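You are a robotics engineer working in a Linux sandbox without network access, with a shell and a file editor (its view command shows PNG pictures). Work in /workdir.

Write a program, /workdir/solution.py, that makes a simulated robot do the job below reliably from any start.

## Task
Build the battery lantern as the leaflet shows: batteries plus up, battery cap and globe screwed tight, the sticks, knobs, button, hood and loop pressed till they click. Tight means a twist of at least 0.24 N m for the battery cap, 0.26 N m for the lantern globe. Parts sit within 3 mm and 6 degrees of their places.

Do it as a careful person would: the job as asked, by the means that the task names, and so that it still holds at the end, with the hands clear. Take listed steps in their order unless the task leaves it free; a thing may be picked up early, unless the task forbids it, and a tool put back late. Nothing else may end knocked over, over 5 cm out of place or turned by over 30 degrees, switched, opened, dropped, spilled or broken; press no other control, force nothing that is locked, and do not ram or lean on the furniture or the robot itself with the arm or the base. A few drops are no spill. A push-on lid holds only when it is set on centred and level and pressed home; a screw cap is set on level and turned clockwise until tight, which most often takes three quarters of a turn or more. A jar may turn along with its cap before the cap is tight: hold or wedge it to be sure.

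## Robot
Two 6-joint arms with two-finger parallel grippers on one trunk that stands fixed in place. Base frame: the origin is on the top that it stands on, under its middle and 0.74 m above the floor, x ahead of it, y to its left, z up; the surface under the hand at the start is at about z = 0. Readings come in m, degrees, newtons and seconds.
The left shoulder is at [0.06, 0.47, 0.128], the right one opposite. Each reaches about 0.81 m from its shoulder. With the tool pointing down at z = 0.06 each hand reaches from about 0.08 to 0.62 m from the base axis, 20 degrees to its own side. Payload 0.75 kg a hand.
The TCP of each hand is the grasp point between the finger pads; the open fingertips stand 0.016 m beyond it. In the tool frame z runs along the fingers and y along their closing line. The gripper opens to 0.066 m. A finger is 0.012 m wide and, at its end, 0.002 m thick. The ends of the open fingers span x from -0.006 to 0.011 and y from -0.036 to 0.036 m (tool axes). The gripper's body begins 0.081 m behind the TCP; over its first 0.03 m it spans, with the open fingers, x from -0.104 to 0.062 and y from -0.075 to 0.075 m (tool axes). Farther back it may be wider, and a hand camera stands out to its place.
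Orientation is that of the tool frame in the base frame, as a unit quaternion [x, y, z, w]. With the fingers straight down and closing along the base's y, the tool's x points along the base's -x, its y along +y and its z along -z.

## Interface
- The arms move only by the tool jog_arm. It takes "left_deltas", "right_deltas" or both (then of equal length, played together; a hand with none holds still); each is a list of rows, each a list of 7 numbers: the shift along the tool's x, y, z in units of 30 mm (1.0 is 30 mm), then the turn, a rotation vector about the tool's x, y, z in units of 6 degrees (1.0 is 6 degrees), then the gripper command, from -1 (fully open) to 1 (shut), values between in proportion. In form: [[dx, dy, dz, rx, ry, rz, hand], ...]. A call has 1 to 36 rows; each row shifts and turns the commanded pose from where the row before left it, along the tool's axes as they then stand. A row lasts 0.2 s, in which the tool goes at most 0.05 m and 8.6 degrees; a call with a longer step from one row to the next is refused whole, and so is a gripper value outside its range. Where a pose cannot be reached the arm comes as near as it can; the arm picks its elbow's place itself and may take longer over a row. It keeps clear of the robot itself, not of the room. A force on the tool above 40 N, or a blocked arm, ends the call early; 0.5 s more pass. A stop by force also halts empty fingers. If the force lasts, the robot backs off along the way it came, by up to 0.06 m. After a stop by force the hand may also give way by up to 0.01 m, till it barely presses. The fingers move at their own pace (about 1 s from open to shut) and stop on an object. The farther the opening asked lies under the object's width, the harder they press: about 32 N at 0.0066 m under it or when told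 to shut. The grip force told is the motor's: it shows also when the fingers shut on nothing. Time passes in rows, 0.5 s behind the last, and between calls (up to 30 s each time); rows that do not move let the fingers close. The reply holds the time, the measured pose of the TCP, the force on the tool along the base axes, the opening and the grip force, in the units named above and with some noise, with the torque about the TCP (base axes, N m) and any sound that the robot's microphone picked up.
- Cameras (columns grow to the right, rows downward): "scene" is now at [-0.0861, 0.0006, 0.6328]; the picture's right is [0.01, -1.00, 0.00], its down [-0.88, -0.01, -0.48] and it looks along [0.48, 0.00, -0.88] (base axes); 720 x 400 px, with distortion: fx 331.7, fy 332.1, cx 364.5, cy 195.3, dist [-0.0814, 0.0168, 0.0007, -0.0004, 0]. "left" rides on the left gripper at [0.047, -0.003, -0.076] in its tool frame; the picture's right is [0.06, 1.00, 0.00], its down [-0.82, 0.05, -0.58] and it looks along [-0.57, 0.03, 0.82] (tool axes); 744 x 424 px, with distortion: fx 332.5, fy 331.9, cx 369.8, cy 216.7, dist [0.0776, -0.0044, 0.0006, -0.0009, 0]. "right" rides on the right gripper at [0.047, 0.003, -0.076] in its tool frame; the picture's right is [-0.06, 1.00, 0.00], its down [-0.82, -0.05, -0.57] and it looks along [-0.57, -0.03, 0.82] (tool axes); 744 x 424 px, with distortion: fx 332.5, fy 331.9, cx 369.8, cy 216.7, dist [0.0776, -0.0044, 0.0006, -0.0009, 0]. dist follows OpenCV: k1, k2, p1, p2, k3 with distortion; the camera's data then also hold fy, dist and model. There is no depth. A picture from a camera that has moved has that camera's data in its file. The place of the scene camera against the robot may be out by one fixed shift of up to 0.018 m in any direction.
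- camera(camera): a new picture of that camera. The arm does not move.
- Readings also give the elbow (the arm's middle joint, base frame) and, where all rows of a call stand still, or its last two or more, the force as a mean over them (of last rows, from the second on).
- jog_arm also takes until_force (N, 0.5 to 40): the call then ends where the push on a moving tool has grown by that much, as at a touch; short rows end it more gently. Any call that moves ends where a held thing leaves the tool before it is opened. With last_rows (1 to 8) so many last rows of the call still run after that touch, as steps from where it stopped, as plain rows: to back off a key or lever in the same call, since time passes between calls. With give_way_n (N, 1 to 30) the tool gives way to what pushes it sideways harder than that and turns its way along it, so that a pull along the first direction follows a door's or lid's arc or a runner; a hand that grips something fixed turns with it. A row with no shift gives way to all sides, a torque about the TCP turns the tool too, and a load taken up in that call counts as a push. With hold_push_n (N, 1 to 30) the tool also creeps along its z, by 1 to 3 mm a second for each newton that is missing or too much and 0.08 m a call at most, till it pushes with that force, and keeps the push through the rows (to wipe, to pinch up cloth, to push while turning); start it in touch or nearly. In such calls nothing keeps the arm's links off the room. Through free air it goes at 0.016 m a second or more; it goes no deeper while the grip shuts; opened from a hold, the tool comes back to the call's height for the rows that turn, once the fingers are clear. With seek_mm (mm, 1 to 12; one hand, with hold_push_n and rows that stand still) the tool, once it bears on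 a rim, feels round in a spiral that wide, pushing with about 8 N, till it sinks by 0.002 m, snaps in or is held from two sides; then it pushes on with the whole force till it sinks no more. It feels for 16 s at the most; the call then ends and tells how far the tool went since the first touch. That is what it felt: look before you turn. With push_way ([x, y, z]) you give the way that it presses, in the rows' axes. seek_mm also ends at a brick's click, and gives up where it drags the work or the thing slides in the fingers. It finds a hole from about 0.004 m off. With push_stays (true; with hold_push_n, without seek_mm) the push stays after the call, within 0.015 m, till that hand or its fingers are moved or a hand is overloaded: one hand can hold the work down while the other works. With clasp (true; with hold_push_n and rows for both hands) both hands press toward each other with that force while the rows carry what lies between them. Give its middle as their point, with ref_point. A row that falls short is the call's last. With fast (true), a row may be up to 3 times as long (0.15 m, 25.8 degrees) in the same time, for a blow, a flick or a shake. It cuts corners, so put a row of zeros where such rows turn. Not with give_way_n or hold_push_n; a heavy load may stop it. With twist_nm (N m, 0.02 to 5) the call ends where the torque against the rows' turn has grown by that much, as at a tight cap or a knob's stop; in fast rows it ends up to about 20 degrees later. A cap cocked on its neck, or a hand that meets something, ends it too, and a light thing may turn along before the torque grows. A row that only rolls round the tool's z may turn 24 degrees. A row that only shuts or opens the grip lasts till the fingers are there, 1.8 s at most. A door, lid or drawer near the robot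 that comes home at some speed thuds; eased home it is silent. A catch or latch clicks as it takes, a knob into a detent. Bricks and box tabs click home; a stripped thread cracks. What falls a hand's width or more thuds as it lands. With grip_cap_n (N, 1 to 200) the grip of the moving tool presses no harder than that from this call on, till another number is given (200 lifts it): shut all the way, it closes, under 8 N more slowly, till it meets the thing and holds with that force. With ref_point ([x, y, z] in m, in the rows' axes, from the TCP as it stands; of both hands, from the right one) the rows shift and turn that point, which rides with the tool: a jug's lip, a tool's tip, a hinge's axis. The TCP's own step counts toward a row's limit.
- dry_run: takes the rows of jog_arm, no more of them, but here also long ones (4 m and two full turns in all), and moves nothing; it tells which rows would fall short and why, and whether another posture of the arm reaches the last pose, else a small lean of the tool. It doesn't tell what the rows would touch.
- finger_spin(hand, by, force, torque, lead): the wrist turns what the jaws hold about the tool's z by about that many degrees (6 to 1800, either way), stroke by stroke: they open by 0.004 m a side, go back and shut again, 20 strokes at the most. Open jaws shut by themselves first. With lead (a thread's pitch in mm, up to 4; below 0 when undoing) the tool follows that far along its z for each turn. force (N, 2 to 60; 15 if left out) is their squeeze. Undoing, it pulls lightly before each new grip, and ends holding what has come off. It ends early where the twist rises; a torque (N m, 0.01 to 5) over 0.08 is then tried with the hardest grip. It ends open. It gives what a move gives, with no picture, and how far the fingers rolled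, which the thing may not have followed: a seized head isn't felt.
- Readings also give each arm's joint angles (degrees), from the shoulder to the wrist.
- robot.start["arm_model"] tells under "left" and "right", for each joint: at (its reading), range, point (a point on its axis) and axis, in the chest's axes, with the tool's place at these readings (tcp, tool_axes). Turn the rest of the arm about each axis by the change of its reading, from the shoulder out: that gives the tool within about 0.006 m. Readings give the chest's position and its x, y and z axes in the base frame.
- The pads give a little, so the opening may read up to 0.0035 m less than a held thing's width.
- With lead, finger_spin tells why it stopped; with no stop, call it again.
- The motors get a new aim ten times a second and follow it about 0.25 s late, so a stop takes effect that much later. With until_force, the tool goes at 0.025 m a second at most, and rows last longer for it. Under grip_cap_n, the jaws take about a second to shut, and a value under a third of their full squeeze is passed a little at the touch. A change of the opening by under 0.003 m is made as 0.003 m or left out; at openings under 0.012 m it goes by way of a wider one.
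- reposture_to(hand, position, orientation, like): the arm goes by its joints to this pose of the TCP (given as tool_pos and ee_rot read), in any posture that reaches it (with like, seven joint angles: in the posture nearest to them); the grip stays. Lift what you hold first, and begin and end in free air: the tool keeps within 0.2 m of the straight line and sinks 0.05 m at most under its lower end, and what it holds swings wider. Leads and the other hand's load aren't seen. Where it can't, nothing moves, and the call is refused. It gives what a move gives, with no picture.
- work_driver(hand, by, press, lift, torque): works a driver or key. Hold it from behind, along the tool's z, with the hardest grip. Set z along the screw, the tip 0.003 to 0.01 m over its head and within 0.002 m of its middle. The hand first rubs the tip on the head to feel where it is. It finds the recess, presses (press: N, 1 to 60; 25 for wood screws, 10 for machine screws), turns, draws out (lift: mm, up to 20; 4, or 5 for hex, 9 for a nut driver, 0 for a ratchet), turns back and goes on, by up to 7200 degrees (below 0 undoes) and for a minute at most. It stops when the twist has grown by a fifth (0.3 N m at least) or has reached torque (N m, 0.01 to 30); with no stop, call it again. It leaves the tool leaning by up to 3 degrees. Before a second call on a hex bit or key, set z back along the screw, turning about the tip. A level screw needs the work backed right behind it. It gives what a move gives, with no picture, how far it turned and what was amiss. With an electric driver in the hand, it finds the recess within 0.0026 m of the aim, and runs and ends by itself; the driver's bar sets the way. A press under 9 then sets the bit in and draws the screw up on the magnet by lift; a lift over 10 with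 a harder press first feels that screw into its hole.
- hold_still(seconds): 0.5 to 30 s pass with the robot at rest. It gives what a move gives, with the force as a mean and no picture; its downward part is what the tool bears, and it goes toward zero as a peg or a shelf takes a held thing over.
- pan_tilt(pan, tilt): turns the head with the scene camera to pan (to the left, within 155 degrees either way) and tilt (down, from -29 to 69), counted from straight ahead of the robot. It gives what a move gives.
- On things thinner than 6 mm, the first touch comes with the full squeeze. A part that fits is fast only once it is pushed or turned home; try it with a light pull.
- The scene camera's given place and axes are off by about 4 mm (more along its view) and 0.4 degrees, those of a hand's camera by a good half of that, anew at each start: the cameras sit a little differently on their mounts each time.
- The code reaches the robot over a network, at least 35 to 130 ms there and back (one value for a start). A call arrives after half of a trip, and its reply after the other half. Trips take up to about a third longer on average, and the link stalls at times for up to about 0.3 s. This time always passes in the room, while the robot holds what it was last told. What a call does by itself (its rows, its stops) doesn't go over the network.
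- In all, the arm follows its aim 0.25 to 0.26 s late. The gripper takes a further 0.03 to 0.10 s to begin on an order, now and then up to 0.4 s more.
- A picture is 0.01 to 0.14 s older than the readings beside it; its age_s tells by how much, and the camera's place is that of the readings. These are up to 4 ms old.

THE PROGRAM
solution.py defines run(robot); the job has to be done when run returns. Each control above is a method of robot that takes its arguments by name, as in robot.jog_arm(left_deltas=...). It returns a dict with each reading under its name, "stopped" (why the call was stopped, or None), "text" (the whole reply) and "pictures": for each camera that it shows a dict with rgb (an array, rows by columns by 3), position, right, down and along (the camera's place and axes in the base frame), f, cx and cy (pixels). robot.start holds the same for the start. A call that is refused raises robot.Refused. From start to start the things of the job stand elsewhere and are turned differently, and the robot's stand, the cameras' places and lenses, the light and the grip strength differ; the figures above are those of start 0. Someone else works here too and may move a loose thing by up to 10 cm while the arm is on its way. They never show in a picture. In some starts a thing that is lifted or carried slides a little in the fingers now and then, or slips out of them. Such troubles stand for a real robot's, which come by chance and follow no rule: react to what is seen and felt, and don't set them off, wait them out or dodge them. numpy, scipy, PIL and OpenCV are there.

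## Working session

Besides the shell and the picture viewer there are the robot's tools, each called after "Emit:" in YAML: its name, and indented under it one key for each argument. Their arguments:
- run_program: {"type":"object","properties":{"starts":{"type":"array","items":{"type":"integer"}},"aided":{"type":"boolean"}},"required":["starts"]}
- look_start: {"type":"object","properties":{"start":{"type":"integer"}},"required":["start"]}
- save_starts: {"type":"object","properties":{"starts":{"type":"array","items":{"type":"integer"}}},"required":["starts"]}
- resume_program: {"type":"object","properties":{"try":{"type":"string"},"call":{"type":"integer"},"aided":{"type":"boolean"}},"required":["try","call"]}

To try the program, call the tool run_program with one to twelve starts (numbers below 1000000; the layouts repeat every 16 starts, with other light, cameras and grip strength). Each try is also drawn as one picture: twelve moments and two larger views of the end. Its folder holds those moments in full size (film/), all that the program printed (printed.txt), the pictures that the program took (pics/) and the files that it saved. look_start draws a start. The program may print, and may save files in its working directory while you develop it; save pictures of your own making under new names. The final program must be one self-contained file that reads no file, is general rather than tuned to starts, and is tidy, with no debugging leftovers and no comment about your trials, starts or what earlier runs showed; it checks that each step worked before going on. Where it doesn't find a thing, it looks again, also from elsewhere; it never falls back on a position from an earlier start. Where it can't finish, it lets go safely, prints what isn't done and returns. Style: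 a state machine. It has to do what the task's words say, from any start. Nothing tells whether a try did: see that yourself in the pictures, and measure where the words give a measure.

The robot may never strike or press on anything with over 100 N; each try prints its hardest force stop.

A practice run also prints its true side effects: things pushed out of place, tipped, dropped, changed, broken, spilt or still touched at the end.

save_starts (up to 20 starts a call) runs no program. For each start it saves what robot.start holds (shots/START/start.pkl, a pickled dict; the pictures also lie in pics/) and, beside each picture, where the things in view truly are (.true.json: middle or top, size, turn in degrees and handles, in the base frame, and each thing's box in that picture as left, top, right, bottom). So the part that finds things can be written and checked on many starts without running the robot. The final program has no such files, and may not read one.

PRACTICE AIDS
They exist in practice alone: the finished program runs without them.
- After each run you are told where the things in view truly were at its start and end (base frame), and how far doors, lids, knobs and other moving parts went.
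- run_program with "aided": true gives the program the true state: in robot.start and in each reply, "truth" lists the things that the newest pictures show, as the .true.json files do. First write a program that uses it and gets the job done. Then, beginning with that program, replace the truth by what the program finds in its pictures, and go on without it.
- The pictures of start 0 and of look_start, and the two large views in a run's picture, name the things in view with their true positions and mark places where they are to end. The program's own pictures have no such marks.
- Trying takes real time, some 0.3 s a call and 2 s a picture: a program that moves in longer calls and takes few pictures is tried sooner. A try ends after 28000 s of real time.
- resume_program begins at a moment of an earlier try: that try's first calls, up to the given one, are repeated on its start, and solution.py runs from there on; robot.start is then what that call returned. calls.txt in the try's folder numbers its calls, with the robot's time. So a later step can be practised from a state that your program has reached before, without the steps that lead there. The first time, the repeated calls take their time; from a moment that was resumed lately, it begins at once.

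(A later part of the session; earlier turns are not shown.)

```bash
cd /workdir && cat src/h_scene.py src/i_plan.py
```

```text
# ---------------------------------------------------------------- the table

def rod(start, end, radius):
    return Shape().tube(0, radius / MM, 0, np.linalg.norm(end - start) / MM).placed(pose(swing(UP, unit(end - start)), start))


def body_screens(arms, looking=None):
    """The solids of the robot that may hide the table; of the arm that looks, only its base."""
    screens = rod(0 * UP, 0.02 * UP, 0.064) + rod(0 * UP, MAST_TOP, 0.036)
    for arm in arms:
        floor = arm.chain.shoulder * [1, 1, 0]
        screens += rod(floor - 0.01 * UP, floor + 0.015 * UP, 0.112) + rod(floor, floor + 0.17 * UP, 0.08)
        screens += rod(floor + [0, 0, 0.03], floor + [-0.22, 0, 0.03], 0.075)
        if arm is not looking:
            elbow, wrist, tool = arm.chain.links(arm.joints)
            screens += rod(arm.chain.shoulder, elbow, 0.06) + rod(elbow, wrist, 0.06)
            screens += Shape().hull(hand_points(0.066) / MM, -10).placed(tool)
    return screens


MAST_TOP = np.array([-0.2, 0, 0.5])
LEAFLET = np.array([(0, 0), (0.08, 0.27), (0.19, 0)])
NEST_BOARD = (np.array([0.0, 0]), (0.075, 0.065), 0.006)
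RACK_BOARD = (np.array([-0.022, 0]), (0.046, 0.08), 0.01)


class Table:
    """What is known of the things on the table. The frames of fitted parts are relative to the foot."""

    def __init__(self, arms):
        self.arms = arms
        self.foot = self.rack = None
        self.leaflets, self.clutter = [], []
        self.loose, self.fitted, self.phantoms = [], [], []

    def has(self, kind):
        return [part for part in self.fitted if part.kind is kind]

    def frame_of(self, kind):
        return self.foot if kind is FOOT else self.foot @ self.has(kind)[-1].frame

    def lantern_shape(self, origin):
        """The lantern as far as it is built, in the axes of a frame."""
        foot = inverse(origin) @ self.foot
        shape = Shape().join(foot_shape(bare=not self.has(CAP)), foot)
        for part in self.fitted:
            shape.join(part.kind.shape, foot @ part.frame, edges=part.kind is not BATTERY or not self.has(CAP))
        return shape

    def shift(self, shift):
        """Moves all that the head has seen, once the place of its camera is better known."""
        self.foot, self.rack = (frame if frame is None else shifted(frame, shift) for frame in (self.foot, self.rack))
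        self.leaflets = [(shifted(frame, shift), half) for frame, half in self.leaflets]
        self.clutter = [(middle + shift, radius) for middle, radius in self.clutter]
        for part in self.loose:
            part.frame = shifted(part.frame, shift)

    def boards(self):
        """Frame, half size and height of the boards that things can stand on."""
        return [(frame @ pose(None, [*middle, 0]), half, height)
                for frame, (middle, half, height) in ((self.foot, NEST_BOARD), (self.rack, RACK_BOARD)) if frame is not None]

    def floor(self, point):
        return max([0] + [height for frame, half, height in self.boards() if (abs(apply(inverse(frame), point)[:2]) < half).all()])

    def blocks(self, but=None):
        neck = self.foot @ pose(None, [*NECK * MM, 0])
        blocks = [Block(self.foot, 0.011, 0, 0.0195, (0.045, 0.033)), Block(neck, 0.029, 0, 0.042), Block(neck, 0.025, 0, 0.054),
                  Block(np.eye(4), 0.06, 0, 0.03), Block(pose(swing(UP, unit(MAST_TOP))), 0.04, 0, 0.7)]
        blocks += [Block(frame, 0, 0, height, half) for frame, half, height in self.boards()]
        blocks += [Block(frame @ pose(turn([0, 0.3, 0]), [0.025, 0, 0]), 0, 0, 0.29, (0.03, half + 0.006)) for frame, half in self.leaflets]
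        blocks += [Block(pose(None, middle), radius, 0, 0.036) for middle, radius in self.clutter]
        if self.rack is not None:
            blocks += [Block(self.rack @ pose(None, [*np.array(at) * MM, 0]), radius, 0, height)
                       for places, radius, height in ((HOLDERS, 0.009, 0.02), (WELLS, 0.011, 0.032)) for at in places]
        for arm in self.arms:
            base = pose(None, arm.chain.shoulder * [1, 1, 0])
            blocks += [Block(base, 0.08, 0, 0.17), Block(base, 0.105, 0, 0.012)]
        for kind, frame in [(part.kind, self.foot @ part.frame) for part in self.fitted] + [(part.kind, part.frame) for part in self.loose if part is not but]:
            blocks += [Block(frame, *section) for section in kind.profile]
        return blocks

    def screens(self):
        """The solids of the leaflets and the lantern."""
        screens = []
        for frame, half in self.leaflets:
            screens += Shape().hull([np.array([x, y, z]) / MM for x, z in LEAFLET for y in (-half, half)], -4).placed(frame)
        for part in self.fitted:
            for radius, low, high in part.kind.profile / MM:
                screens += Shape().tube(0, radius, low, high, skin=-4).placed(self.foot @ part.frame)
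        return screens

    def chart(self, view, looking=None, **window):
        """A view's chart without the robot and the fixed things."""
        chart = Chart(view, view.screens + body_screens(self.arms, looking) + self.screens(), **window)
        chart.blank(FOOT.sketch, self.foot, 3)
        if self.rack is not None:
            chart.blank(RACK.sketch[len(HOLDERS):], self.rack)
        return chart

    def furnish(self, view):
        """Finds the leaflets, the rack and the sticks in it."""
        chart = self.chart(view)
        self.leaflets = list(chart.leaflets())
        for rack in chart.candidates(RACK)[:1]:
            if rack.score > 0.45:
                self.rack = rack.frame
                self.loose = [Part(STICK, rack.frame @ pose(None, np.array([*at, 11]) * MM)) for at in HOLDERS]

    def lacking(self, kind):
        return kind.count - sum(part.kind is kind for part in self.loose + self.fitted)

    def grounded(self, part, eye):
        """The part moved along the line of sight onto the board that it stands on."""
        way = (eye - part.middle) / (eye[2] - part.middle[2])
        part.frame = shifted(part.frame, way * self.floor(part.middle + way * 0.005))
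        return part

    def track(self, chart, slack, but=None):
        """Follows the known parts in a chart and blanks them; returns those that should show and do not."""
        gone = []
        for part in sorted(self.loose, key=lambda part: (-part.middle[2], -part.kind.radius)):
            if part is not but:
                seen = chart.match(part.kind, part.frame, 0.014)
                if seen.score > 0.5 and np.linalg.norm(seen.middle - part.middle) > slack:
                    part.frame = seen.frame
                if seen.score < 0.3 and chart.shows(part) > 0.8:
                    gone.append(part)
                else:
                    chart.blank(part.kind.sketch, seen.frame if seen.score > 0.3 else part.frame)
        return gone

    def discover(self, chart, phantoms, weakest):
        """Adds the parts that are lacking and show in a chart: the plain ones first, and the large before the small."""
        for least in (0.62, weakest):
            for kind in KINDS:
                for part in chart.candidates(kind, self.lacking(kind)) if self.lacking(kind) > 0 else []:
                    if self.lacking(kind) > 0 and min(part.score, chart.match(kind, part.frame, 0.004).score) > least and not any(
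                            other.kind is kind and np.linalg.norm(other.middle - part.middle) < 0.025 for other in phantoms):
                        chart.blank(kind.sketch, part.frame)
                        self.loose.append(self.grounded(part, chart.eye))

    def survey(self, view):
        """Brings everything up to date from the head's view."""
        chart = self.chart(view)
        chart.crop()
        gone = self.track(chart, 0.009)
        self.loose = [part for part in self.loose if part not in gone]
        self.discover(chart, self.phantoms, 0.4)
        self.clutter = [(middle, radius) for middle, radius in chart.spots()
                        if all(np.linalg.norm((part.middle - middle)[:2]) > radius + part.kind.radius + 0.015 for part in self.loose)]

    def reject(self, part):
        """Forgets a part that a close look did not find; its troubles count how often that happened there."""
        self.loose.remove(part)
        part.troubles = 1 + sum(other.kind is part.kind and np.linalg.norm(other.middle - part.middle) < 0.025 for other in self.phantoms)
        self.phantoms.append(part)

    def solids(self, but=None):
        return [solid for part in self.loose if part is not but for solid in part.kind.shape.placed(part.frame)]

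    def confirm(self, part, view, arm):
        """Sets a part's frame by its edges in a hand's view; tells whether it is there."""
        chart = self.chart(view, arm, middle=part.middle, half=(0.24, 0.24))
        self.track(chart, 0, part)
        view.screens = view.screens + self.solids(part)
        twins = [other.middle for other in self.loose if other.kind is part.kind and other is not part]
        fits = [Fit(part.kind.shape, view, part.frame, resting_spread(part, 8), search=25)]
        for seen in chart.candidates(part.kind)[:2]:
            if seen.score > 0.34 and all(np.linalg.norm(seen.middle - middle) > 0.02 for middle in twins):
                fits.append(Fit(part.kind.shape, view, self.grounded(seen, view.eye).frame, resting_spread(seen, 3)))
        best = max(fits, key=lambda fit: fit.quality)
        if best.quality > part.kind.sharpness:
            part.frame = best.frame
        return best.quality > part.kind.sharpness


def resting_spread(part, across):
    """How far a part may be from where it is thought to rest."""
    return spread([across, across, 1.5], [8, 8, 10] if part.kind is LOOP else [1, 1, 10] if part.lying else [0.4, 0.4, 20])

# ---------------------------------------------------------------- planning

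class Step:
    """A step of the leaflet. The seats are on a base, as they end up; `entry` is how much higher the part first meets
    the lantern, `proud` how much higher it rests before it is fastened, and `clear` where it can pass sideways.
    A part that hides its seat is held aside by `peek` for the last look."""

    def __init__(self, kind, base, places, height, entry, fastening, proud=0, clear=None, peek=0):
        self.kind, self.base, self.fastening = kind, base, fastening
        self.seats = [pose(None, np.array([*place, height]) * MM) for place in places]
        self.entry, self.proud, self.clear = entry * MM, proud * MM, (entry if clear is None else clear) * MM
        self.peek = peek * MM
        self.turns = spins(2 if kind is LOOP else 36)


AXIS = [(0, 0)]
STEPS = [*(Step(knob, FOOT, [PINS[knob.name]], 20, 8.5, "click", 1.2) for knob in KNOBS),
         Step(BATTERY, FOOT, TUBES, 20, 34, "drop"),
         Step(CAP, FOOT, [NECK], 46, 10, "screw", 6, clear=25),
         Step(RING, CAP, AXIS, 28.5, 16, "hook", 16),
         Step(STICK, CAP, SOCKETS, 36.5, 8, "click", 1.2),
         Step(REFLECTOR, CAP, AXIS, 95, 8, "drop"),
         Step(GLOBE, CAP, AXIS, 37, 8, "screw", 6, clear=79),
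         Step(HOOD, GLOBE, AXIS, 82.5, 5.5, "click", 1.2, peek=90),
         Step(LOOP, HOOD, AXIS, 29, 8, "click", 1.2)]
HANDOVER_COST = 3


def openings(kind):
    """The hand's opening to take a part, and to let go of it on the lantern."""
    return min(kind.width + 0.014, 0.066), kind.width + 0.007


def grasps_of(kind):
    return np.array([kind.grasp(pitch) for pitch in kind.pitches])


def sight_costs(kind):
    """What each pitch costs at the lantern, where the camera must see the seat and not look straight along a slender part."""
    pitches = kind.pitches / DEG
    return (np.maximum(-10 - pitches, 0) / 12) ** 2 + 3 * (kind.level > 4 * kind.radius) * (abs(pitches - 27) < 9)


def table_grasps(kind, frames, count=36):
    """For each frame and pitch, the tool frames that take a part resting there, with the fingers closing level."""
    sideways = np.cross(UP, frames[:, :3, 2])
    if np.linalg.norm(sideways[0]) < 0.7:
        return frames[:, None, None] @ spins(count) @ grasps_of(kind)[:, None]
    rolls = [pose(turn(UP * (heading(way @ frame[:3, :3]) - np.pi / 2))) for frame, way in zip(frames, sideways)]
    return (frames @ rolls)[:, None, None] @ spins(2) @ grasps_of(kind)[:, None]


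def seat_costs(arm, step, seat, blocks):
    tools = shifted(seat, UP * step.proud) @ step.turns @ grasps_of(step.kind)[:, None]
    return efforts(arm, tools, openings(step.kind)[1], blocks, step.clear - step.proud + 0.012).min(1) + sight_costs(step.kind)


def next_seat(table, step):
    """The free seat that would be hardest to fill last."""
    base = table.frame_of(step.base)
    taken = [(table.foot @ part.frame)[:3, 3] for part in table.has(step.kind)]
    free = [base @ seat for seat in step.seats if all(np.linalg.norm((base @ seat)[:3, 3] - place) > 0.01 for place in taken)]

    def hardness(seat):
        blocks = table.blocks() + [Block(other, *section) for other in free if other is not seat for section in step.kind.profile]
        return min(seat_costs(arm, step, seat, blocks).min() for arm in table.arms)

    return max(free, key=hardness) if len(free) > 1 else free[0]


def free_spots(table, part, near, count=10):
    """Places on the bare table with room for a part, spread out and as near as can be to some points."""
    spots = np.array([(x, y, 0) for x in np.arange(0, 0.5, 0.02) for y in np.arange(-0.5, 0.5, 0.02)])
    size = max(part.kind.radius, part.kind.height / 2 * (part.lying or part.kind is STICK))
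    spare = clearance(spots[:, None] + 0.004 * UP, table.blocks(part), 0.1)[:, 0] - size
    costs = np.max([np.linalg.norm((spots - point)[:, :2], axis=1) for point in near], 0) + 2 * np.maximum(0.04 - spare, 0)
    costs[spare < 0.012] = np.inf
    chosen = []
    while len(chosen) < count and np.isfinite(costs.min()):
        chosen.append(spots[costs.argmin()])
        costs[np.linalg.norm(spots - chosen[-1], axis=1) < 0.045] = np.inf
    return chosen


def table_rests(part, spots):
    """Arrays of frames in which a part can be left at some spots: standing if it is steady, and lying if it lies now."""
    kind = part.kind
    if kind not in (STICK, LOOP):
        yield np.array([pose(None, spot) for spot in spots])
    for rest in [rest for rest, _ in kind.rests if abs(rest[2, 2]) < 0.5 and (part.lying or kind in (STICK, LOOP))]:
        lying = spins(12) @ shifted(rest, -apply(rest, kind.middle) * [1, 1, 0])
        yield np.concatenate([pose(None, spot) @ lying for spot in spots[:5]])


class Move:
    """A way to take a part: the arm, its tool's frame in the part's frame, and where the part is put down for a new grip, if at all."""

    def __init__(self, arm, grasp, stop, cost):
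        self.arm, self.grasp, self.stop, self.cost = arm, grasp, stop, cost


def moves(table, step, part, seat, count=16):
    """The ways to bring a part to its seat, or to a better place on the table, the best first."""
    kind, blocks = part.kind, table.blocks(part)
    frame = shifted(part.frame, UP * max(0, table.floor(part.middle) - apply(part.frame, kind.points)[:, 2].min()) * (kind is not LOOP))
    for higher in (0, 2.5 * MM, 5 * MM):
        tools = table_grasps(kind, shifted(frame, UP * higher)[None])[0]
        taking = np.array([efforts(arm, tools, openings(kind)[0], blocks, 0.05) for arm in table.arms])
        if np.isfinite(taking.min()):
            break
    onward = np.array([seat_costs(arm, step, seat, blocks) for arm in table.arms])
    stops = np.full(onward.shape, None)
    handover = HANDOVER_COST * (1 + part.moves) ** 2
    if not (taking.min(2) + onward).min() < taking.min() + onward.min() + handover:
        shoulders = [arm.chain.shoulder for arm in table.arms]
        seating = onward.copy()
        for rests in table_rests(part, free_spots(table, part, shoulders + [seat[:3, 3]])):
            there = np.array([efforts(arm, table_grasps(kind, rests, 12), openings(kind)[0], blocks, 0.05).min(2) for arm in table.arms])
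            via = there + (there + seating[:, None]).min((0, 2))[:, None] + handover + 2 * (rests[0, 2, 2] < 0.5)
            for index in zip(*np.nonzero(via.min(1) < onward)):
                stops[index], onward[index] = rests[via.argmin(1)[index]], via.min(1)[index]
    costs = taking + onward[..., None]
    order = zip(*np.unravel_index(np.argsort(costs, axis=None)[:count], costs.shape))
    return [Move(table.arms[side], inverse(frame) @ tools[pitch, spin], stops[side, pitch], costs[side, pitch, spin])
            for side, pitch, spin in order if np.isfinite(costs[side, pitch, spin])]
```

```bash
cd /workdir && cut -c1-170 runs/023_start16/log.txt | grep -v '\[pic' | head -330 | awk 'NR>=1' | grep -v ' survey \| choose \| inspect ' | head -260
```

```text
0 t=0 cpu=2 start 
2 t=7 cpu=2 find_foot 
5 t=8 cpu=11 calibrate 
   calibrated 7 [ 0.07  0.16  0.2   0.76  0.04 -0.34 -0.19 -0.32 -0.72] [ 0.32 -0.03  0.  ]
   calibrated 7 [-0.72  0.48 -0.79  2.22 -0.14 -3.02 -0.18  1.36  0.03] [ 0.32 -0.03  0.  ]
39 t=102 cpu=37 plan black knob
   plan right pitch 10.0 cost 2.39 at [0.15 0.14 0.01] False None
40 t=102 cpu=38 take black knob
   hover 0.92 72 [0.1 0.  0.7 0.  0.  0. ] [154.32 136.47   0.5 ]
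   at grasp [-0.6  0.2  0.3  0.1 -0.1 -0.1] [ 0.1   0.96 -0.8  -0.67  0.4   0.03]
   width 0.0175
   held 0.88 46 [-0.5 -0.1 -0.   0.   0.1  2.1]
51 t=116 cpu=39 aim black knob
   held 0.83 46 [-0.  -0.  -0.1  0.  -0.2  1. ]
   seat 0.87 164 [-0.1  0.3 -0.1  0.  -0.2  0.2] [0.06 0.11 0.12]
55 t=124 cpu=39 insert black knob
   over seat [ 0.1  0.4 11.6 -0.1  0.1  0.2] [ 0.07  0.43 -0.27 -0.28  0.19  0.18]
   set on 0 [-0.3  0.2  1.   0.3 -0.1 -0. ] [0.  0.6 6.6]
60 t=130 cpu=39 push black knob
   push 7 [-0.3  0.2  1.   0.3 -0.1 -0. ] [ 0.8  0.4 10.4]
   push 12 [-0.4  0.2  0.8  0.3  0.  -0. ] [ 0.5  2.  15.4]
   >> 63 jog_arm heard: snap
   push 18 [-0.1  0.5 -0.2  0.2  0.   0.1] [ 1.4  0.  18.3]
63 t=133 cpu=39 release black knob
66 t=137 cpu=39 verify black knob
   seat 0.88 191 [-0.3  0.1 -0.3  0.2 -0.2  0.1] [0.05 0.08 0.12]
   measured 0.87 72 [ 0.1 -0.6  0.3 -0.2  0.  -0. ]
73 t=148 cpu=42 plan red button
   plan left pitch -0.0 cost 2.36 at [0.34 0.37 0.01] False None
74 t=148 cpu=43 take red button
   hover 0.84 74 [-0.2  0.1  0.1  0.1  0.1 -0.2] [343.71 371.33   0.47]
   at grasp [-0.4  0.2  0.8 -0.  -0.1 -0.1] [ 0.06  0.06  0.21 -0.68 -0.04  0.22]
   width 0.014
   held 0.87 51 [ 0.1 -0.  -0.3 -0.  -0.8 -0. ]
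81 t=156 cpu=43 aim red button
   held 0.86 52 [ 0.2 -0.  -0.7  0.  -0.6  0.5]
   seat 0.84 181 [ 0.1 -1.5 -0.5 -0.3 -0.2  0.2] [0.06 0.07 0.12]
85 t=163 cpu=44 insert red button
   over seat [-0.6 -0.1 11.1  0.3 -0.  -0.1] [-0.02  0.67 -0.25  0.49  0.43 -0.07]
   set on 0 [ 0.2  0.1  2.5 -0.2 -0.   0. ] [-0.5  0.  11.1]
93 t=173 cpu=44 push red button
   push 7 [ 0.2  0.   2.5 -0.3 -0.1  0.1] [-1.   1.7 10.6]
   push 12 [ 0.2  0.   2.5 -0.3 -0.1  0.1] [-0.3  0.9 14.5]
   >> 96 jog_arm heard: snap
   push 18 [-0.1  0.4  1.8 -0.1  0.1  0. ] [-0.8  1.2 17.6]
96 t=176 cpu=44 release red button
99 t=180 cpu=44 verify red button
   seat 0.73 231 [ 0.8 -1.8 -0.1 -0.1 -0.1  0.3] [0.06 0.06 0.11]
   measured 0.91 74 [-0.1  0.5  0.9  0.6  0.4  0. ]
106 t=195 cpu=47 plan white knob
   plan right pitch -20.0 cost 3.15 at [0.34 0.1  0.01] False None
107 t=195 cpu=48 take white knob
   hover 0.85 75 [-0.2 -0.   0.1  0.  -0.1 -0.1] [335.66 103.73  -0.1 ]
   at grasp [ 1.7  0.5  2.8  0.4 -0.3 -0.1] [ 0.13  0.55 -0.72 -0.35  0.6   0.14]
   width 0.0178
   held 0.83 54 [ 0.3  0.1 -0.  -0.  -0.4  2.8]
118 t=209 cpu=49 aim white knob
   held 0.84 54 [ 0.1 -0.  -0.   0.  -0.8 -0.3]
   seat 0.8 89 [ 1.2  0.3 -0.   0.2  0.   0.4] [0.16 0.27 0.36]
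121 t=213 cpu=49 insert white knob
   over seat [-0.4 -0.1 12.3 -0.2 -0.1  0.1] [ 0.29 -0.19  0.34 -0.31  0.15  0.34]
   set on 0 [ 2.5  4.7  9.   1.4 -0.5 -0.1] [ 0.3  0.5 11.2]
   set on 1 [ 2.3  4.2  8.9  1.2 -0.4 -0. ] [2.4 3.9 7.1]
   set on 2 [ 1.9  3.5  8.8  1.1 -0.3 -0.2] [2.  1.9 7.2]
   set on 3 [ 1.8  3.3  8.8  0.9 -0.3 -0.2] [0.7 2.1 6.4]
   set on 4 [ 1.8  3.3  8.8  0.9 -0.3 -0.2] [2.  4.1 8.2]
   set on 5 [ 1.7  3.2  8.8  0.9 -0.3 -0.2] [1.1 3.  8.1]
   set on 6 [ 1.7  3.2  8.8  1.  -0.3  0. ] [-0.2  2.8  5.2]
   set on 7 [0.1 1.  1.8 0.2 0.2 0. ] [-3.1 -3.2 10.2]
133 t=226 cpu=49 push white knob
   push 7 [ 0.1  0.9  1.8  0.5 -0.1  0.1] [-1.2 -1.2 12. ]
   push 12 [-0.2  0.8  1.   0.4 -0.1 -0.3] [-0.7  0.3 13.6]
   >> 136 jog_arm heard: snap
   push 18 [-0.7 -0.2 -0.9  0.1  0.2 -0.2] [ 0.6 -0.1 18.6]
136 t=229 cpu=49 release white knob
139 t=234 cpu=49 verify white knob
   seat 0.84 334 [ 1.1  0.4 -0.3  0.3 -0.2  0.4] [0.08 0.15 0.15]
   measured 0.96 74 [-0.2  0.   0.7  0.9 -0.7 -0. ]
146 t=246 cpu=54 plan battery
   plan left pitch -10.0 cost 1.08 at [0.27 0.14 0.03] False None
147 t=246 cpu=55 take battery
   hover 0.85 96 [ 0.   0.1  0.3 -0.  -0.1  0.1] [266.56 137.91   0.59]
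   at grasp [ 0.8  0.1 -0.1  0.1  0.  -0.4] [ 0.16  0.14 -0.08  0.21  0.38 -0.03]
   width 0.0126
   held 0.91 78 [-0.3 -0.6  0.   0.  -0.1 -2.6]
156 t=257 cpu=55 aim battery
   held 0.7 78 [-0.1 -0.1  0.   0.  -0.3 -2. ]
   seat 0.86 266 [ 0.9 -0.4 -0.5  0.1 -0.  -0.1] [0.07 0.12 0.2 ]
160 t=263 cpu=56 insert battery
   over seat [ 1.4 -0.7 37.9 -0.2 -0.3 -0.2] [ 0.    0.48 -0.56  0.39  0.49  0.05]
   set on 0 [-0.6 -0.2  1.3 -0.3  0.2  0.3] [-1.   0.   9.1]
169 t=275 cpu=56 release battery
172 t=279 cpu=56 verify battery
   seat 0.82 325 [ 1.3 -0.4 -0.5 -0.2 -0.1  0. ] [0.05 0.08 0.13]
   measured 0.56 63 [-0.3 -0.2  1.  -0.8 -0.2 -0. ]
179 t=291 cpu=60 plan battery
   plan left pitch -10.0 cost 1.35 at [0.29 0.2  0.02] False None
180 t=291 cpu=61 take battery
   hover 0.75 96 [ 0.2 -0.1  0.   0.  -0.  -0. ] [288.65 204.18  -0.17]
   at grasp [-0.5  0.6 -0.8  0.2  0.2  0.2] [ 0.3   0.03  0.19 -0.05 -0.13  0.26]
   width 0.0129
   held 0.89 78 [ 0.1 -0.2 -0.3  0.   0.1 -0.8]
186 t=298 cpu=62 aim battery
   held 0.58 78 [-0.2  0.   0.   0.  -0.3 -0.2]
   seat 0.76 437 [ 0.4 -0.5 -0.6 -0.3 -0.1  0.1] [0.07 0.11 0.18]
188 t=302 cpu=62 insert battery
   over seat [-0.2 -0.5 40.4  0.1  0.1 -0. ] [-0.02  1.   -1.    0.16  0.86  0.05]
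   set on 0 [ 1.  -0.4  0.9 -0.4 -0.4  0.3] [-0.9 -0.2  7.6]
197 t=314 cpu=63 release battery
200 t=318 cpu=63 verify battery
   seat 0.8 438 [ 0.6 -1.2 -0.7 -0.2 -0.1 -0.2] [0.06 0.09 0.13]
   measured 0.67 60 [0.3 1.  0.8 0.2 0.1 0. ]
207 t=331 cpu=67 plan battery
   plan right pitch -0.0 cost 0.13 at [0.12 0.06 0.02] False None
208 t=331 cpu=67 take battery
   hover 0.85 94 [-0.2 -0.   0.5 -0.  -0.1 -0. ] [118.52  63.12   0.02]
   at grasp [-0.1  0.6  1.9  0.2  0.   0.3] [ 0.33  0.15  0.32 -0.81  0.04  0.54]
   width 0.0129
   held 0.87 78 [-0.2  0.  -0.4 -0.1  0.   0.3]
218 t=344 cpu=68 aim battery
   held 0.84 79 [-0.3 -0.1 -0.3  0.1 -0.7  0.1]
   seat 0.71 585 [ 0.5  0.3 -0.4  0.1 -0.   0. ] [0.05 0.07 0.16]
221 t=349 cpu=69 insert battery
   over seat [-0.3 -0.  38.7  0.1  0.1  0.1] [ 0.3   0.09  0.45 -0.1  -0.28  0.17]
   set on 0 [ 0.2  0.3 -0.   0.1  0.1  0.2] [-0.1 -0.6  4.2]
228 t=358 cpu=69 release battery
231 t=362 cpu=69 verify battery
   seat 0.7 628 [ 0.5 -0.2 -0.3  0.2  0.  -0.1] [0.05 0.06 0.12]
   measured 0.76 63 [ 0.5 -0.2  1.6  1.3  0.   0. ]
238 t=375 cpu=72 plan battery cap
   plan right pitch 0.0 cost 0.0003 at [ 0.12 -0.09  0.02] False None
239 t=375 cpu=73 take battery cap
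   hover 0.74 314 [-0.3 -0.  -0.2  0.1 -0.   0. ] [122.72 -86.3    1.07]
   at grasp [-0.6  0.7 -0.8  0.2 -0.3  0.1] [ 0.26  0.05 -0.09 -0.49  0.22  0.35]
   width 0.0567
   held 0.68 310 [ 0.5 -0.   0.4  0.2  0.3 -0.1]
245 t=383 cpu=73 aim battery cap
   held 0.64 310 [ 0.3 -0.1 -0.1  0.1  0.3  0.1]
   seat 0.78 234 [ 1.4 -0.2 -1.   0.4  0.5  0.2] [0.13 0.14 0.17]
248 t=387 cpu=74 insert battery cap
   over seat [ 0.1 -0.4 14.4 -0.1 -0.   0.1] [ 0.19  0.25  0.05 -0.04 -0.11  0.11]
   set on 0 [-0.7 -0.3  7.   0.1 -0.2  0.1] [-0.5  0.4 10.3]
259 t=401 cpu=74 release battery cap
262 t=405 cpu=74 screw battery cap
   seat 0.77 243 [ 1.3 -0.9 -1.   0.6  0.4  0.3] [0.14 0.14 0.2 ]
   measured 0.73 314 [-0.4 -0.4  7.1 -0.7  0.2 79.8]
   >> 269 finger_spin fingers rolled: 200.0 | strokes: 3
   spin 200.0 3 [ -3.    1.   -2.9  -0.4  -0.1 -19. ] 0.066
   >> 276 finger_spin fingers rolled: 200.0 | strokes: 3
   spin 200.0 3 [ -3.8  -0.1  -6.4  -0.2  -0.3 -19.4] 0.066
   >> 283 finger_spin fingers rolled: 200.0 | strokes: 3
   spin 200.0 3 [ -3.3   0.   -6.6  -0.4  -0.3 -19.4] 0.066
   >> 290 finger_spin fingers rolled: 151.0 | strokes: 4 | stopped: the twist at the wrist rose to the torque asked for
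   spin 151.0 4 [-2.   2.5 -4.6  0.6 -0.7 11.8] 0.066
   >> 297 finger_spin fingers rolled: 8.0 | strokes: 2 | stopped: the twist at the wrist rose to the torque asked for
   spin 8.0 2 [ -2.4   0.8  -4.6  -0.1  -0.1 -17.7] 0.066
300 t=534 cpu=76 verify battery cap
   seat 0.62 215 [ 0.3 -0.3 -1.   0.2 -0.3  0.4] [0.14 0.16 0.22]
   measured 0.75 315 [ 0.1  0.3  1.  -0.6  0.6 54.5]
307 t=547 cpu=81 plan seal ring
   plan right pitch -0.0 cost 3.15 at [ 0.41 -0.18  0.  ] False None
308 t=547 cpu=82 take seal ring
   hover 0.93 129 [-0.2  0.7  0.3  0.1 -0.2  0.1] [ 409.3  -177.1    -0.07]
   at grasp [ 0.6 -1.3 -0.8 -0.3  0.  -0.1] [-0.12  0.   -0.    0.36  0.08 -0.41]
   width 0.0035
   held 0.9 92 [ 0.7  0.4  0.1  0.3 -0.4  1.7]
319 t=560 cpu=82 aim seal ring
   held 0.88 91 [-0.1 -0.1 -0.   0.1 -0.8  1.5]
   seat 0.79 410 [ 0.2  0.8 -0.1 -0.3 -0.1  1. ] [0.06 0.07 0.2 ]
321 t=563 cpu=83 hook seal ring
   hooked [-1.1 -0.6 11.1  0.5  6.  -0.1]
329 t=575 cpu=83 verify seal ring
   seat 0.74 540 [ 0.2  0.5  0.1 -0.1 -0.2  0.9] [0.05 0.08 0.21]
   measured 0.9 115 [ 0.3 -0.1  0.9 -0.1 -0.1 -0. ]
336 t=587 cpu=87 plan led stick
   plan left pitch -10.0 cost 0.52 at [0.41 0.17 0.04] False None
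337 t=587 cpu=88 take led stick
   hover 0.93 89 [-0.2  0.1  0.3 -0.1 -0.2 -1.2] [408.62 174.17  10.17]
   at grasp [-0.5 -0.5 -0.4  0.1  0.3  0.3] [ 0.09  0.57 -0.19 -0.42  0.22  0.2 ]
   width 0.0105
   held 0.86 67 [-0.6  0.2 -0.2 -0.  -1.   1.6]
345 t=597 cpu=88 aim led stick
   held 0.73 71 [-0.1  0.2  0.  -0.  -0.7  1.1]
   seat 0.59 508 [ 1.1 -0.5  0.1 -0.1 -0.3  0.3] [0.07 0.11 0.29]
347 t=600 cpu=89 insert led stick
   over seat [ 0.1  0.3 12.4 -0.   0.  -0.1] [ 0.15  1.33 -1.22  0.09  0.67  0.11]
   set on 0 [ 1.  -0.9  4.8 -0.6 -0.5 -0. ] [-0.1 -1.4  6.1]
   set on 1 [ 1.  -0.9  4.8 -0.4 -0.4 -0. ] [-2.   1.5  4.5]
   set on 2 [ 0.9 -1.1  4.3 -0.5 -0.5 -0. ] [ 2.3 -3.9  9.8]
   set on 3 [ 0.8 -1.   4.2 -0.5 -0.5 -0. ] [ 2.7 -4.5  9.3]
   set on 4 [ 0.6 -0.7  4.2 -0.4 -0.6 -0.1] [0.  0.3 4.4]
   set on 5 [ 0.4 -0.7  4.2 -0.1 -0.3 -0.1] [-1.4  2.8  5.8]
   set on 6 [ 0.5 -0.7  4.2  0.  -0.3 -0.1] [-1.4  2.9  4.6]
   set on 7 [ 0.5 -0.7  4.1 -0.1 -0.3 -0.1] [ 0.4 -3.2  9.5]
   set on 8 [ 0.4 -0.7  4.1 -0.5 -0.5 -0.1] [ 3.  -5.5  9.8]
   set on 9 [ 0.6 -0.5  4.  -0.6 -0.7 -0.1] [ 1.2 -1.3  7.1]
   set on 10 [ 0.2  0.1  4.  -0.2 -0.5 -0.1] [-0.3  2.   4.9]
   set on 11 [ 0.3 -0.1  3.9  0.1 -0.3 -0.1] [-2.1  3.9  5. ]
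368 t=624 cpu=89 aim led stick
   held 0.76 72 [ 0.1 -0.  -0.  -0.   0.1  0.3]
   seat 0.61 514 [ 0.8 -0.3  0.1 -0.  -0.2  0.1] [0.07 0.1  0.27]
370 t=625 cpu=90 insert led stick
   over seat [-0.8  1.6 10.7  0.3  0.3  0. ] [ 0.04  1.44 -1.44  0.14  1.    0.14]
   set on 0 [ 0.9 -0.9  4.  -0.6 -0.4  0.1] [ 0.4 -1.2 10. ]
   set on 1 [ 0.9 -0.9  4.  -0.6 -0.4  0.1] [-1.4  0.5  7.7]
   set on 2 [ 0.9 -1.   3.9 -0.7 -0.3  0.1] [ 1.  -2.7 10. ]
   set on 3 [ 0.8 -0.9  3.9 -0.7 -0.3  0.1] [ 1.9 -3.4 10. ]
   set on 4 [ 0.8 -0.9  3.9 -0.7 -0.3  0.1] [-0.1  1.6  5.3]
   set on 5 [ 0.7 -0.9  3.9 -0.5 -0.2  0.1] [-0.3  3.5  4.9]
   set on 6 [ 0.7 -0.9  3.9 -0.5 -0.2  0.1] [-1.9  2.6  5.6]
   set on 7 [ 0.8 -0.8  3.8 -0.6 -0.3  0.1] [ 1.  -1.9  9.7]
   set on 8 [ 0.7 -0.9  3.8 -0.9 -0.4  0.1] [ 1.7 -4.   9.8]
   set on 9 [ 0.6 -0.8  3.8 -0.9 -0.4  0.1] [ 1.5 -3.1  8. ]
   set on 10 [ 0.7 -0.8  3.8 -0.7 -0.3  0.1] [-0.7  1.2  5.1]
   set on 11 [ 0.8 -0.8  3.8 -0.4 -0.1  0.1] [-3.1  4.   6.5]
392 t=650 cpu=90 aim led stick
   held 0.74 72 [ 0.5 -0.1 -0.   0.  -0.1 -0.1]
   seat 0.62 510 [ 1.  -0.4  0.1 -0.1 -0.2  0.1] [0.07 0.11 0.28]
394 t=651 cpu=90 insert led stick
   over seat [-0.   0.2 12.8 -0.1  0.1  0.1] [ 0.14  1.87 -1.45  0.23  0.63  0.1 ]
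   set on 0 [ 0.4 -0.   5.5 -0.4 -0.3  0.1] [ 0.2 -0.2  5.4]
   set on 1 [-0.2  0.7  5.6 -0.1 -0.   0.1] [-1.6  1.4  2.1]
   set on 2 [-0.1  0.6  5.4 -0.2 -0.1  0.1] [ 2.4 -3.4  8. ]
   set on 3 [-0.2  0.8  5.2 -0.4 -0.2  0. ] [ 1.7 -1.9  6.1]
   set on 4 [-0.5  1.3  5.2 -0.2 -0.1  0.1] [-0.2  1.7  2.6]
   set on 5 [-0.5  1.4  5.3  0.2  0.1  0.1] [-2.5  3.9  2.6]
   set on 6 [-0.5  1.4  5.3  0.2  0.2  0.1] [-1.9  2.4  2.7]
   set on 7 [-0.4  1.2  5.2  0.   0.   0.1] [ 1.6 -1.5  7.9]
   set on 8 [-0.5  1.3  5.1 -0.4 -0.2  0. ] [ 2.1 -5.7  8.2]
   set on 9 [-0.6  1.3  5.1 -0.4 -0.2  0. ] [ 1.4 -2.7  6.8]
   set on 10 [-0.9  1.8  5.2  0.   0.   0.1] [-0.8  2.4  2.1]
   set on 11 [-0.9  1.6  5.2  0.3  0.3  0.1] [-2.5  4.4  2.8]
!! Setback in insert: the led stick does not go in
412 t=671 cpu=91 recover led stick
413 t=673 cpu=91 put_down led stick
!! Setback in put_down: no place to put the part down
413 t=673 cpu=91 recover led stick
413 t=673 cpu=91 put_down led stick
!! Setback in put_down: no place to put the part down
413 t=673 cpu=91 recover led stick
413 t=673 cpu=91 put_down led stick
!! Setback in put_down: no place to put the part down
413 t=673 cpu=91 recover led stick
413 t=673 cpu=91 put_down led stick
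!! Setback in put_down: no place to put the part down
413 t=673 cpu=91 recover led stick
413 t=673 cpu=91 put_down led stick
!! Setback in put_down: no place to put the part down
413 t=673 cpu=91 recover led stick
413 t=673 cpu=91 put_down led stick
!! Setback in put_down: no place to put the part down
413 t=673 cpu=91 recover led stick
413 t=673 cpu=91 put_down led stick
!! Setback in put_down: no place to put the part down
413 t=673 cpu=91 recover led stick
413 t=673 cpu=91 put_down led stick
!! Setback in put_down: no place to put the part down
413 t=673 cpu=91 give_up led stick
!! Setback in give_up: no place to put the part down
413 t=673 cpu=91 give_up led stick
```

```bash
cd /workdir && ls runs && grep -il stick runs/*/printed.txt; ls runs/023_start16/pics | tail -8
```

```text
002_start1
003_start0
004_start0
005_start0
006_start0
006_start4
007_start4
008_start4
009_start0
010_start0
011_start0
012_start0
013_start0
014_start0
015_start0
016_start0
017_start0
018_start0
019_start16
019_start17
019_start18
019_start19
019_start20
019_start21
019_start22
019_start23
020_start24
020_start25
020_start26
020_start27
020_start28
020_start29
020_start30
020_start31
021_start21
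022_start17
022_start18
022_start23
022_start25
022_start26
022_start27
022_start28
022_start30
023_start16
runs/003_start0/printed.txt
runs/009_start0/printed.txt
runs/010_start0/printed.txt
runs/016_start0/printed.txt
runs/019_start16/printed.txt
runs/019_start17/printed.txt
runs/019_start18/printed.txt
runs/019_start19/printed.txt
runs/019_start20/printed.txt
runs/019_start21/printed.txt
runs/019_start22/printed.txt
runs/019_start23/printed.txt
runs/020_start24/printed.txt
runs/020_start25/printed.txt
runs/020_start26/printed.txt
runs/020_start27/printed.txt
runs/020_start28/printed.txt
runs/020_start29/printed.txt
runs/020_start30/printed.txt
runs/020_start31/printed.txt
runs/023_start16/printed.txt
386_left.json
386_left.png
388_left.json
388_left.png
412_left.json
412_left.png
437_left.json
437_left.png
```

```bash
cd /workdir && cut -c1-200 runs/016_start0/printed.txt | tail -45; tail -5 runs/023_start16/calls.txt | cut -c1-200; sed -n 1,8p runs/023_start16/calls.txt | cut -c1-150; cat tools.py; cat dev_vis.py | head -40
```

```text
best led stick [-63.22  28.81  65.4    1.21  65.57  -5.22] 0.85
held 0.79 69 [ 0.19  0.05  0.05 -0.    0.75  0.29] [21.05  0.3  67.21]
ref 0.75 191 [ 0.16 -0.44  0.95  0.11  0.1  -0.03]
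 miss [ 0.94  1.35 11.8   0.29 -0.12  0.01] F [-0.8  0.2 -0.7] w 0.0106 t 647.9
 miss [ 0.86 -1.32  6.62 -0.48 -0.08  0.02] F [-0.1  0.7  0.6] w 0.0106 t 649.1
4 miss [ 1.01 -1.24  4.53 -0.66 -0.13  0.04] F [ 0.1 -1.2  8.5] w 0.0106 t 650.7
   >> 400 651.6 heard: snap
8 miss [ 0.03  0.46 -0.3  -0.17  0.01  0.02] F [-0.4 -0.6  8.8] w 0.0106 t 651.6
[([0.32, -0.034, 0.116], -119.0, 1), ([0.407, 0.22, 0.044], -90.0, 0), ([0.407, 0.172, 0.044], -90.0, 0)]
checkpoint stick 405 656.0
plan led stick [(4.3, 'left', -20), (5.0, 'left', 20), (5.6, 'left', -30)]
best led stick [-35.09   7.21 112.38  -3.38  40.34   7.08] 0.83
found 0.91 [ 1.56  2.25 -0.55  0.04 -0.1  -0.02]
settled True [-0.23 -0.65 -0.39 -0.09  0.12  0.18]
width 0.0106 32.0
width 0.0106
held 0.76 70 [-1.07  0.34  0.17 -0.   -1.11  1.  ] [20.51  0.34 66.38]
best led stick [-66.77  40.44  45.25  16.37  83.55 -58.64] 2.64
route short 0.0049947087717328725
held 0.78 70 [-0.24  0.07  0.35  0.   -0.66  0.4 ] [20.26  0.41 66.73]
ref 0.43 113 [ 0.97  0.36  0.6   0.04  0.09 -0.04]
 miss [ 0.76 -0.05 11.13  0.1   0.03 -0.17] F [ 0.2 -0.6  0.1] w 0.0106 t 682.5
 miss [ 0.94 -0.42  7.24 -0.27 -0.19 -0.14] F [ 1.5 -2.5  5.7] w 0.0106 t 683.7
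4 miss [ 1.03 -0.35  4.56 -0.52 -0.52 -0.19] F [ 0.4 -1.8 12.4] w 0.0106 t 685.2
   >> 425 686.2 heard: snap
8 miss [ 0.24  0.58  0.95 -0.1  -0.19  0.23] F [-0.4  1.5  9.6] w 0.0106 t 686.2
[([0.32, -0.034, 0.116], -119.0, 0), ([0.341, -0.037, 0.116], -57.0, 1), ([0.407, 0.172, 0.044], -90.0, 0)]
checkpoint stick 430 690.4
plan led stick [(1.9, 'left', -20), (2.4, 'left', 20), (3.2, 'left', 10)]
best led stick [-40.91  12.12 105.44  -0.32  42.28  -0.72] 0.83
found 0.84 [ 1.68  2.42 -0.52  0.07 -0.09  0.  ]
settled True [-0.22 -0.71 -0.07 -0.25 -0.06  0.04]
width 0.0106 32.4
width 0.0106
held 0.7 70 [-0.89  0.42  0.33  0.   -2.    0.86] [20.42  0.42 66.76]
best led stick [-55.72  30.56  62.45 -14.72  72.13  45.38] 1.04
held 0.92 71 [ 0.39  0.03 -0.93  0.    0.65  0.1 ] [20.8   0.45 65.83]
ref 0.43 225 [-0.32 -0.09  1.11  0.25  0.07  0.02]
 miss [ 1.11 -0.6  13.12 -0.15 -0.28  0.08] F [ 1.2 -1.3 -0.1] w 0.0106 t 720.0
 miss [ 0.78 -0.41  7.51 -0.32 -0.27 -0.02] F [-0.2  0.5  1.8] w 0.0106 t 721.3
4 miss [ 0.83 -0.69  5.52 -0.55 -0.33  0.07] F [ 0.5 -0.3  8.9] w 0.0106 t 722.8
   >> 457 723.8 heard: snap
8 miss [ 0.62  0.43  1.11 -0.22 -0.16  0.2 ] F [ 0.6 -1.4 10.5] w 0.0106 t 723.8
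[([0.32, -0.034, 0.116], -119.0, 0), ([0.341, -0.037, 0.116], -57.0, 1), ([0.333, -0.018, 0.116], -146.0, 0)]
checkpoint stick 462 728.0
409 667.8 s jog_arm
410 668.8 s jog_arm
411 669.8 s jog_arm
412 671.1 s jog_arm
413 672.8 s jog_arm
1 2.9 s jog_arm
2 6.7 s jog_arm
3 7.8 s pan_tilt
4 7.9 s camera
5 9.0 s camera
6 23.3 s jog_arm
7 23.3 s camera
8 28.1 s jog_arm
import cv2, numpy as np, sys
def montage(files,out,cols=2,scale=1):
    ims=[cv2.imread(f) if isinstance(f,str) else f for f in files]
    h=max(i.shape[0] for i in ims); w=max(i.shape[1] for i in ims)
    rows=(len(ims)+cols-1)//cols
    M=np.zeros((rows*h,cols*w,3),np.uint8)
    for k,i in enumerate(ims):
        M[(k//cols)*h:(k//cols)*h+i.shape[0],(k%cols)*w:(k%cols)*w+i.shape[1]]=i
    if scale!=1: M=cv2.resize(M,None,fx=scale,fy=scale,interpolation=cv2.INTER_CUBIC)
    cv2.imwrite(out,M)
def overlay(shape,view,T,sc=3,box=None,flip=True,more=(),pad=12,gamma=0.6):
    uv=Outline(shape,view,T).pixels
    if box is None:
        q=np.vstack([uv]+[Outline(a,view,b).pixels for a,b in more])
        if not len(q): q=np.array([[20,20],[700,400]])
        box=[max(0,int(q[:,0].min())-pad),max(0,int(q[:,1].min())-pad),int(q[:,0].max())+pad,int(q[:,1].max())+pad]
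    im=(255*(view.image[box[1]:box[3],box[0]:box[2],::-1]/255.)**gamma).astype(np.uint8)
    if sc>20: sc=sc/max(im.shape[:2])
    im=cv2.resize(im,None,fx=sc,fy=sc,interpolation=cv2.INTER_CUBIC)
    for q,c in [(uv,(255,0,255))]+[(Outline(a,view,b).pixels,(255,255,0)) for a,b in more]:
        for p in (q-box[:2]+0.5)*sc-0.5: cv2.circle(im,(int(p[0]*16),int(p[1]*16)),18,c,-1,cv2.LINE_AA,4)
    return np.ascontiguousarray(im[::-1,::-1]) if flip else im
def calib(build,G,free,groups,poses,cov,scales=(3,2,2,1.5,1,1,1),gsd=2.0,T0s=None,quiet=False):
    """joint fit of geometry (mm) and poses; groups = list of view lists that share a pose"""
    G=dict(G); G0=dict(G); poses=list(poses); T0s=T0s or list(poses); L=np.linalg.inv(cov); m=len(free)
    groups=[g if isinstance(g,list) else [g] for g in groups]
    for sg in scales:
        sh=build(G); alt=[build({**G,k:G[k]+0.01}) for k in free]; A=np.eye(m)/gsd**2; b=-np.array([G[k]-G0[k] for k in free])/gsd**2; keep=[]; res=[]
        for g,T,T0 in zip(groups,poses,T0s):
            Jp=[];Jg=[];W=[];O=[]
            for v in g:
                o=Outline(sh,v,T)
                if not len(o.index): continue
                off,w=o.match(sg); eye=apply(inverse(T),v.eye); Jp.append(o.slopes(T))
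                Jg.append(np.array([((v.project(apply(T,a.outline(eye)[0][o.index]))-o.pixels)*o.normals).sum(1)/0.01 for a in alt]).T)
                W.append(o.weights*w/(1+(off/(0.5*sg))**2)); O.append(off); res.append((o.weights*w*(abs(off)<1)).sum()/o.weights.sum())
            Jp,Jg,ww,off=np.vstack(Jp),np.vstack(Jg),np.concatenate(W),np.concatenate(O)
            Hp=np.linalg.inv(Jp.T@(Jp*ww[:,None])+L); Hpg=Jp.T@(Jg*ww[:,None]); bp=Jp.T@(ww*off)-L@change_between(T,T0)
            A+=Jg.T@(Jg*ww[:,None])-Hpg.T@Hp@Hpg; b+=Jg.T@(ww*off)-Hpg.T@Hp@bp; keep.append((Hp,Hpg,bp))
        dg=np.linalg.solve(A,b)
        for k,d in zip(free,dg): G[k]+=d
        poses=[nudged(T,Hp@(bp-Hpg@dg)) for T,(Hp,Hpg,bp) in zip(poses,keep)]
    sdv=np.sqrt(np.diag(np.linalg.inv(A)))
    if not quiet: print(', '.join(f'{k}={G[k]:.2f}({s:.2f})' for k,s in zip(free,sdv)),'q',np.round(res,2) if len(res)<12 else np.round(np.percentile(res,[0,25,50,100]),2))
    return G,poses
def show(x): return np.round(np.asarray(x)*[1e3,1e3,1e3,57.296,57.296,57.296],2)
```

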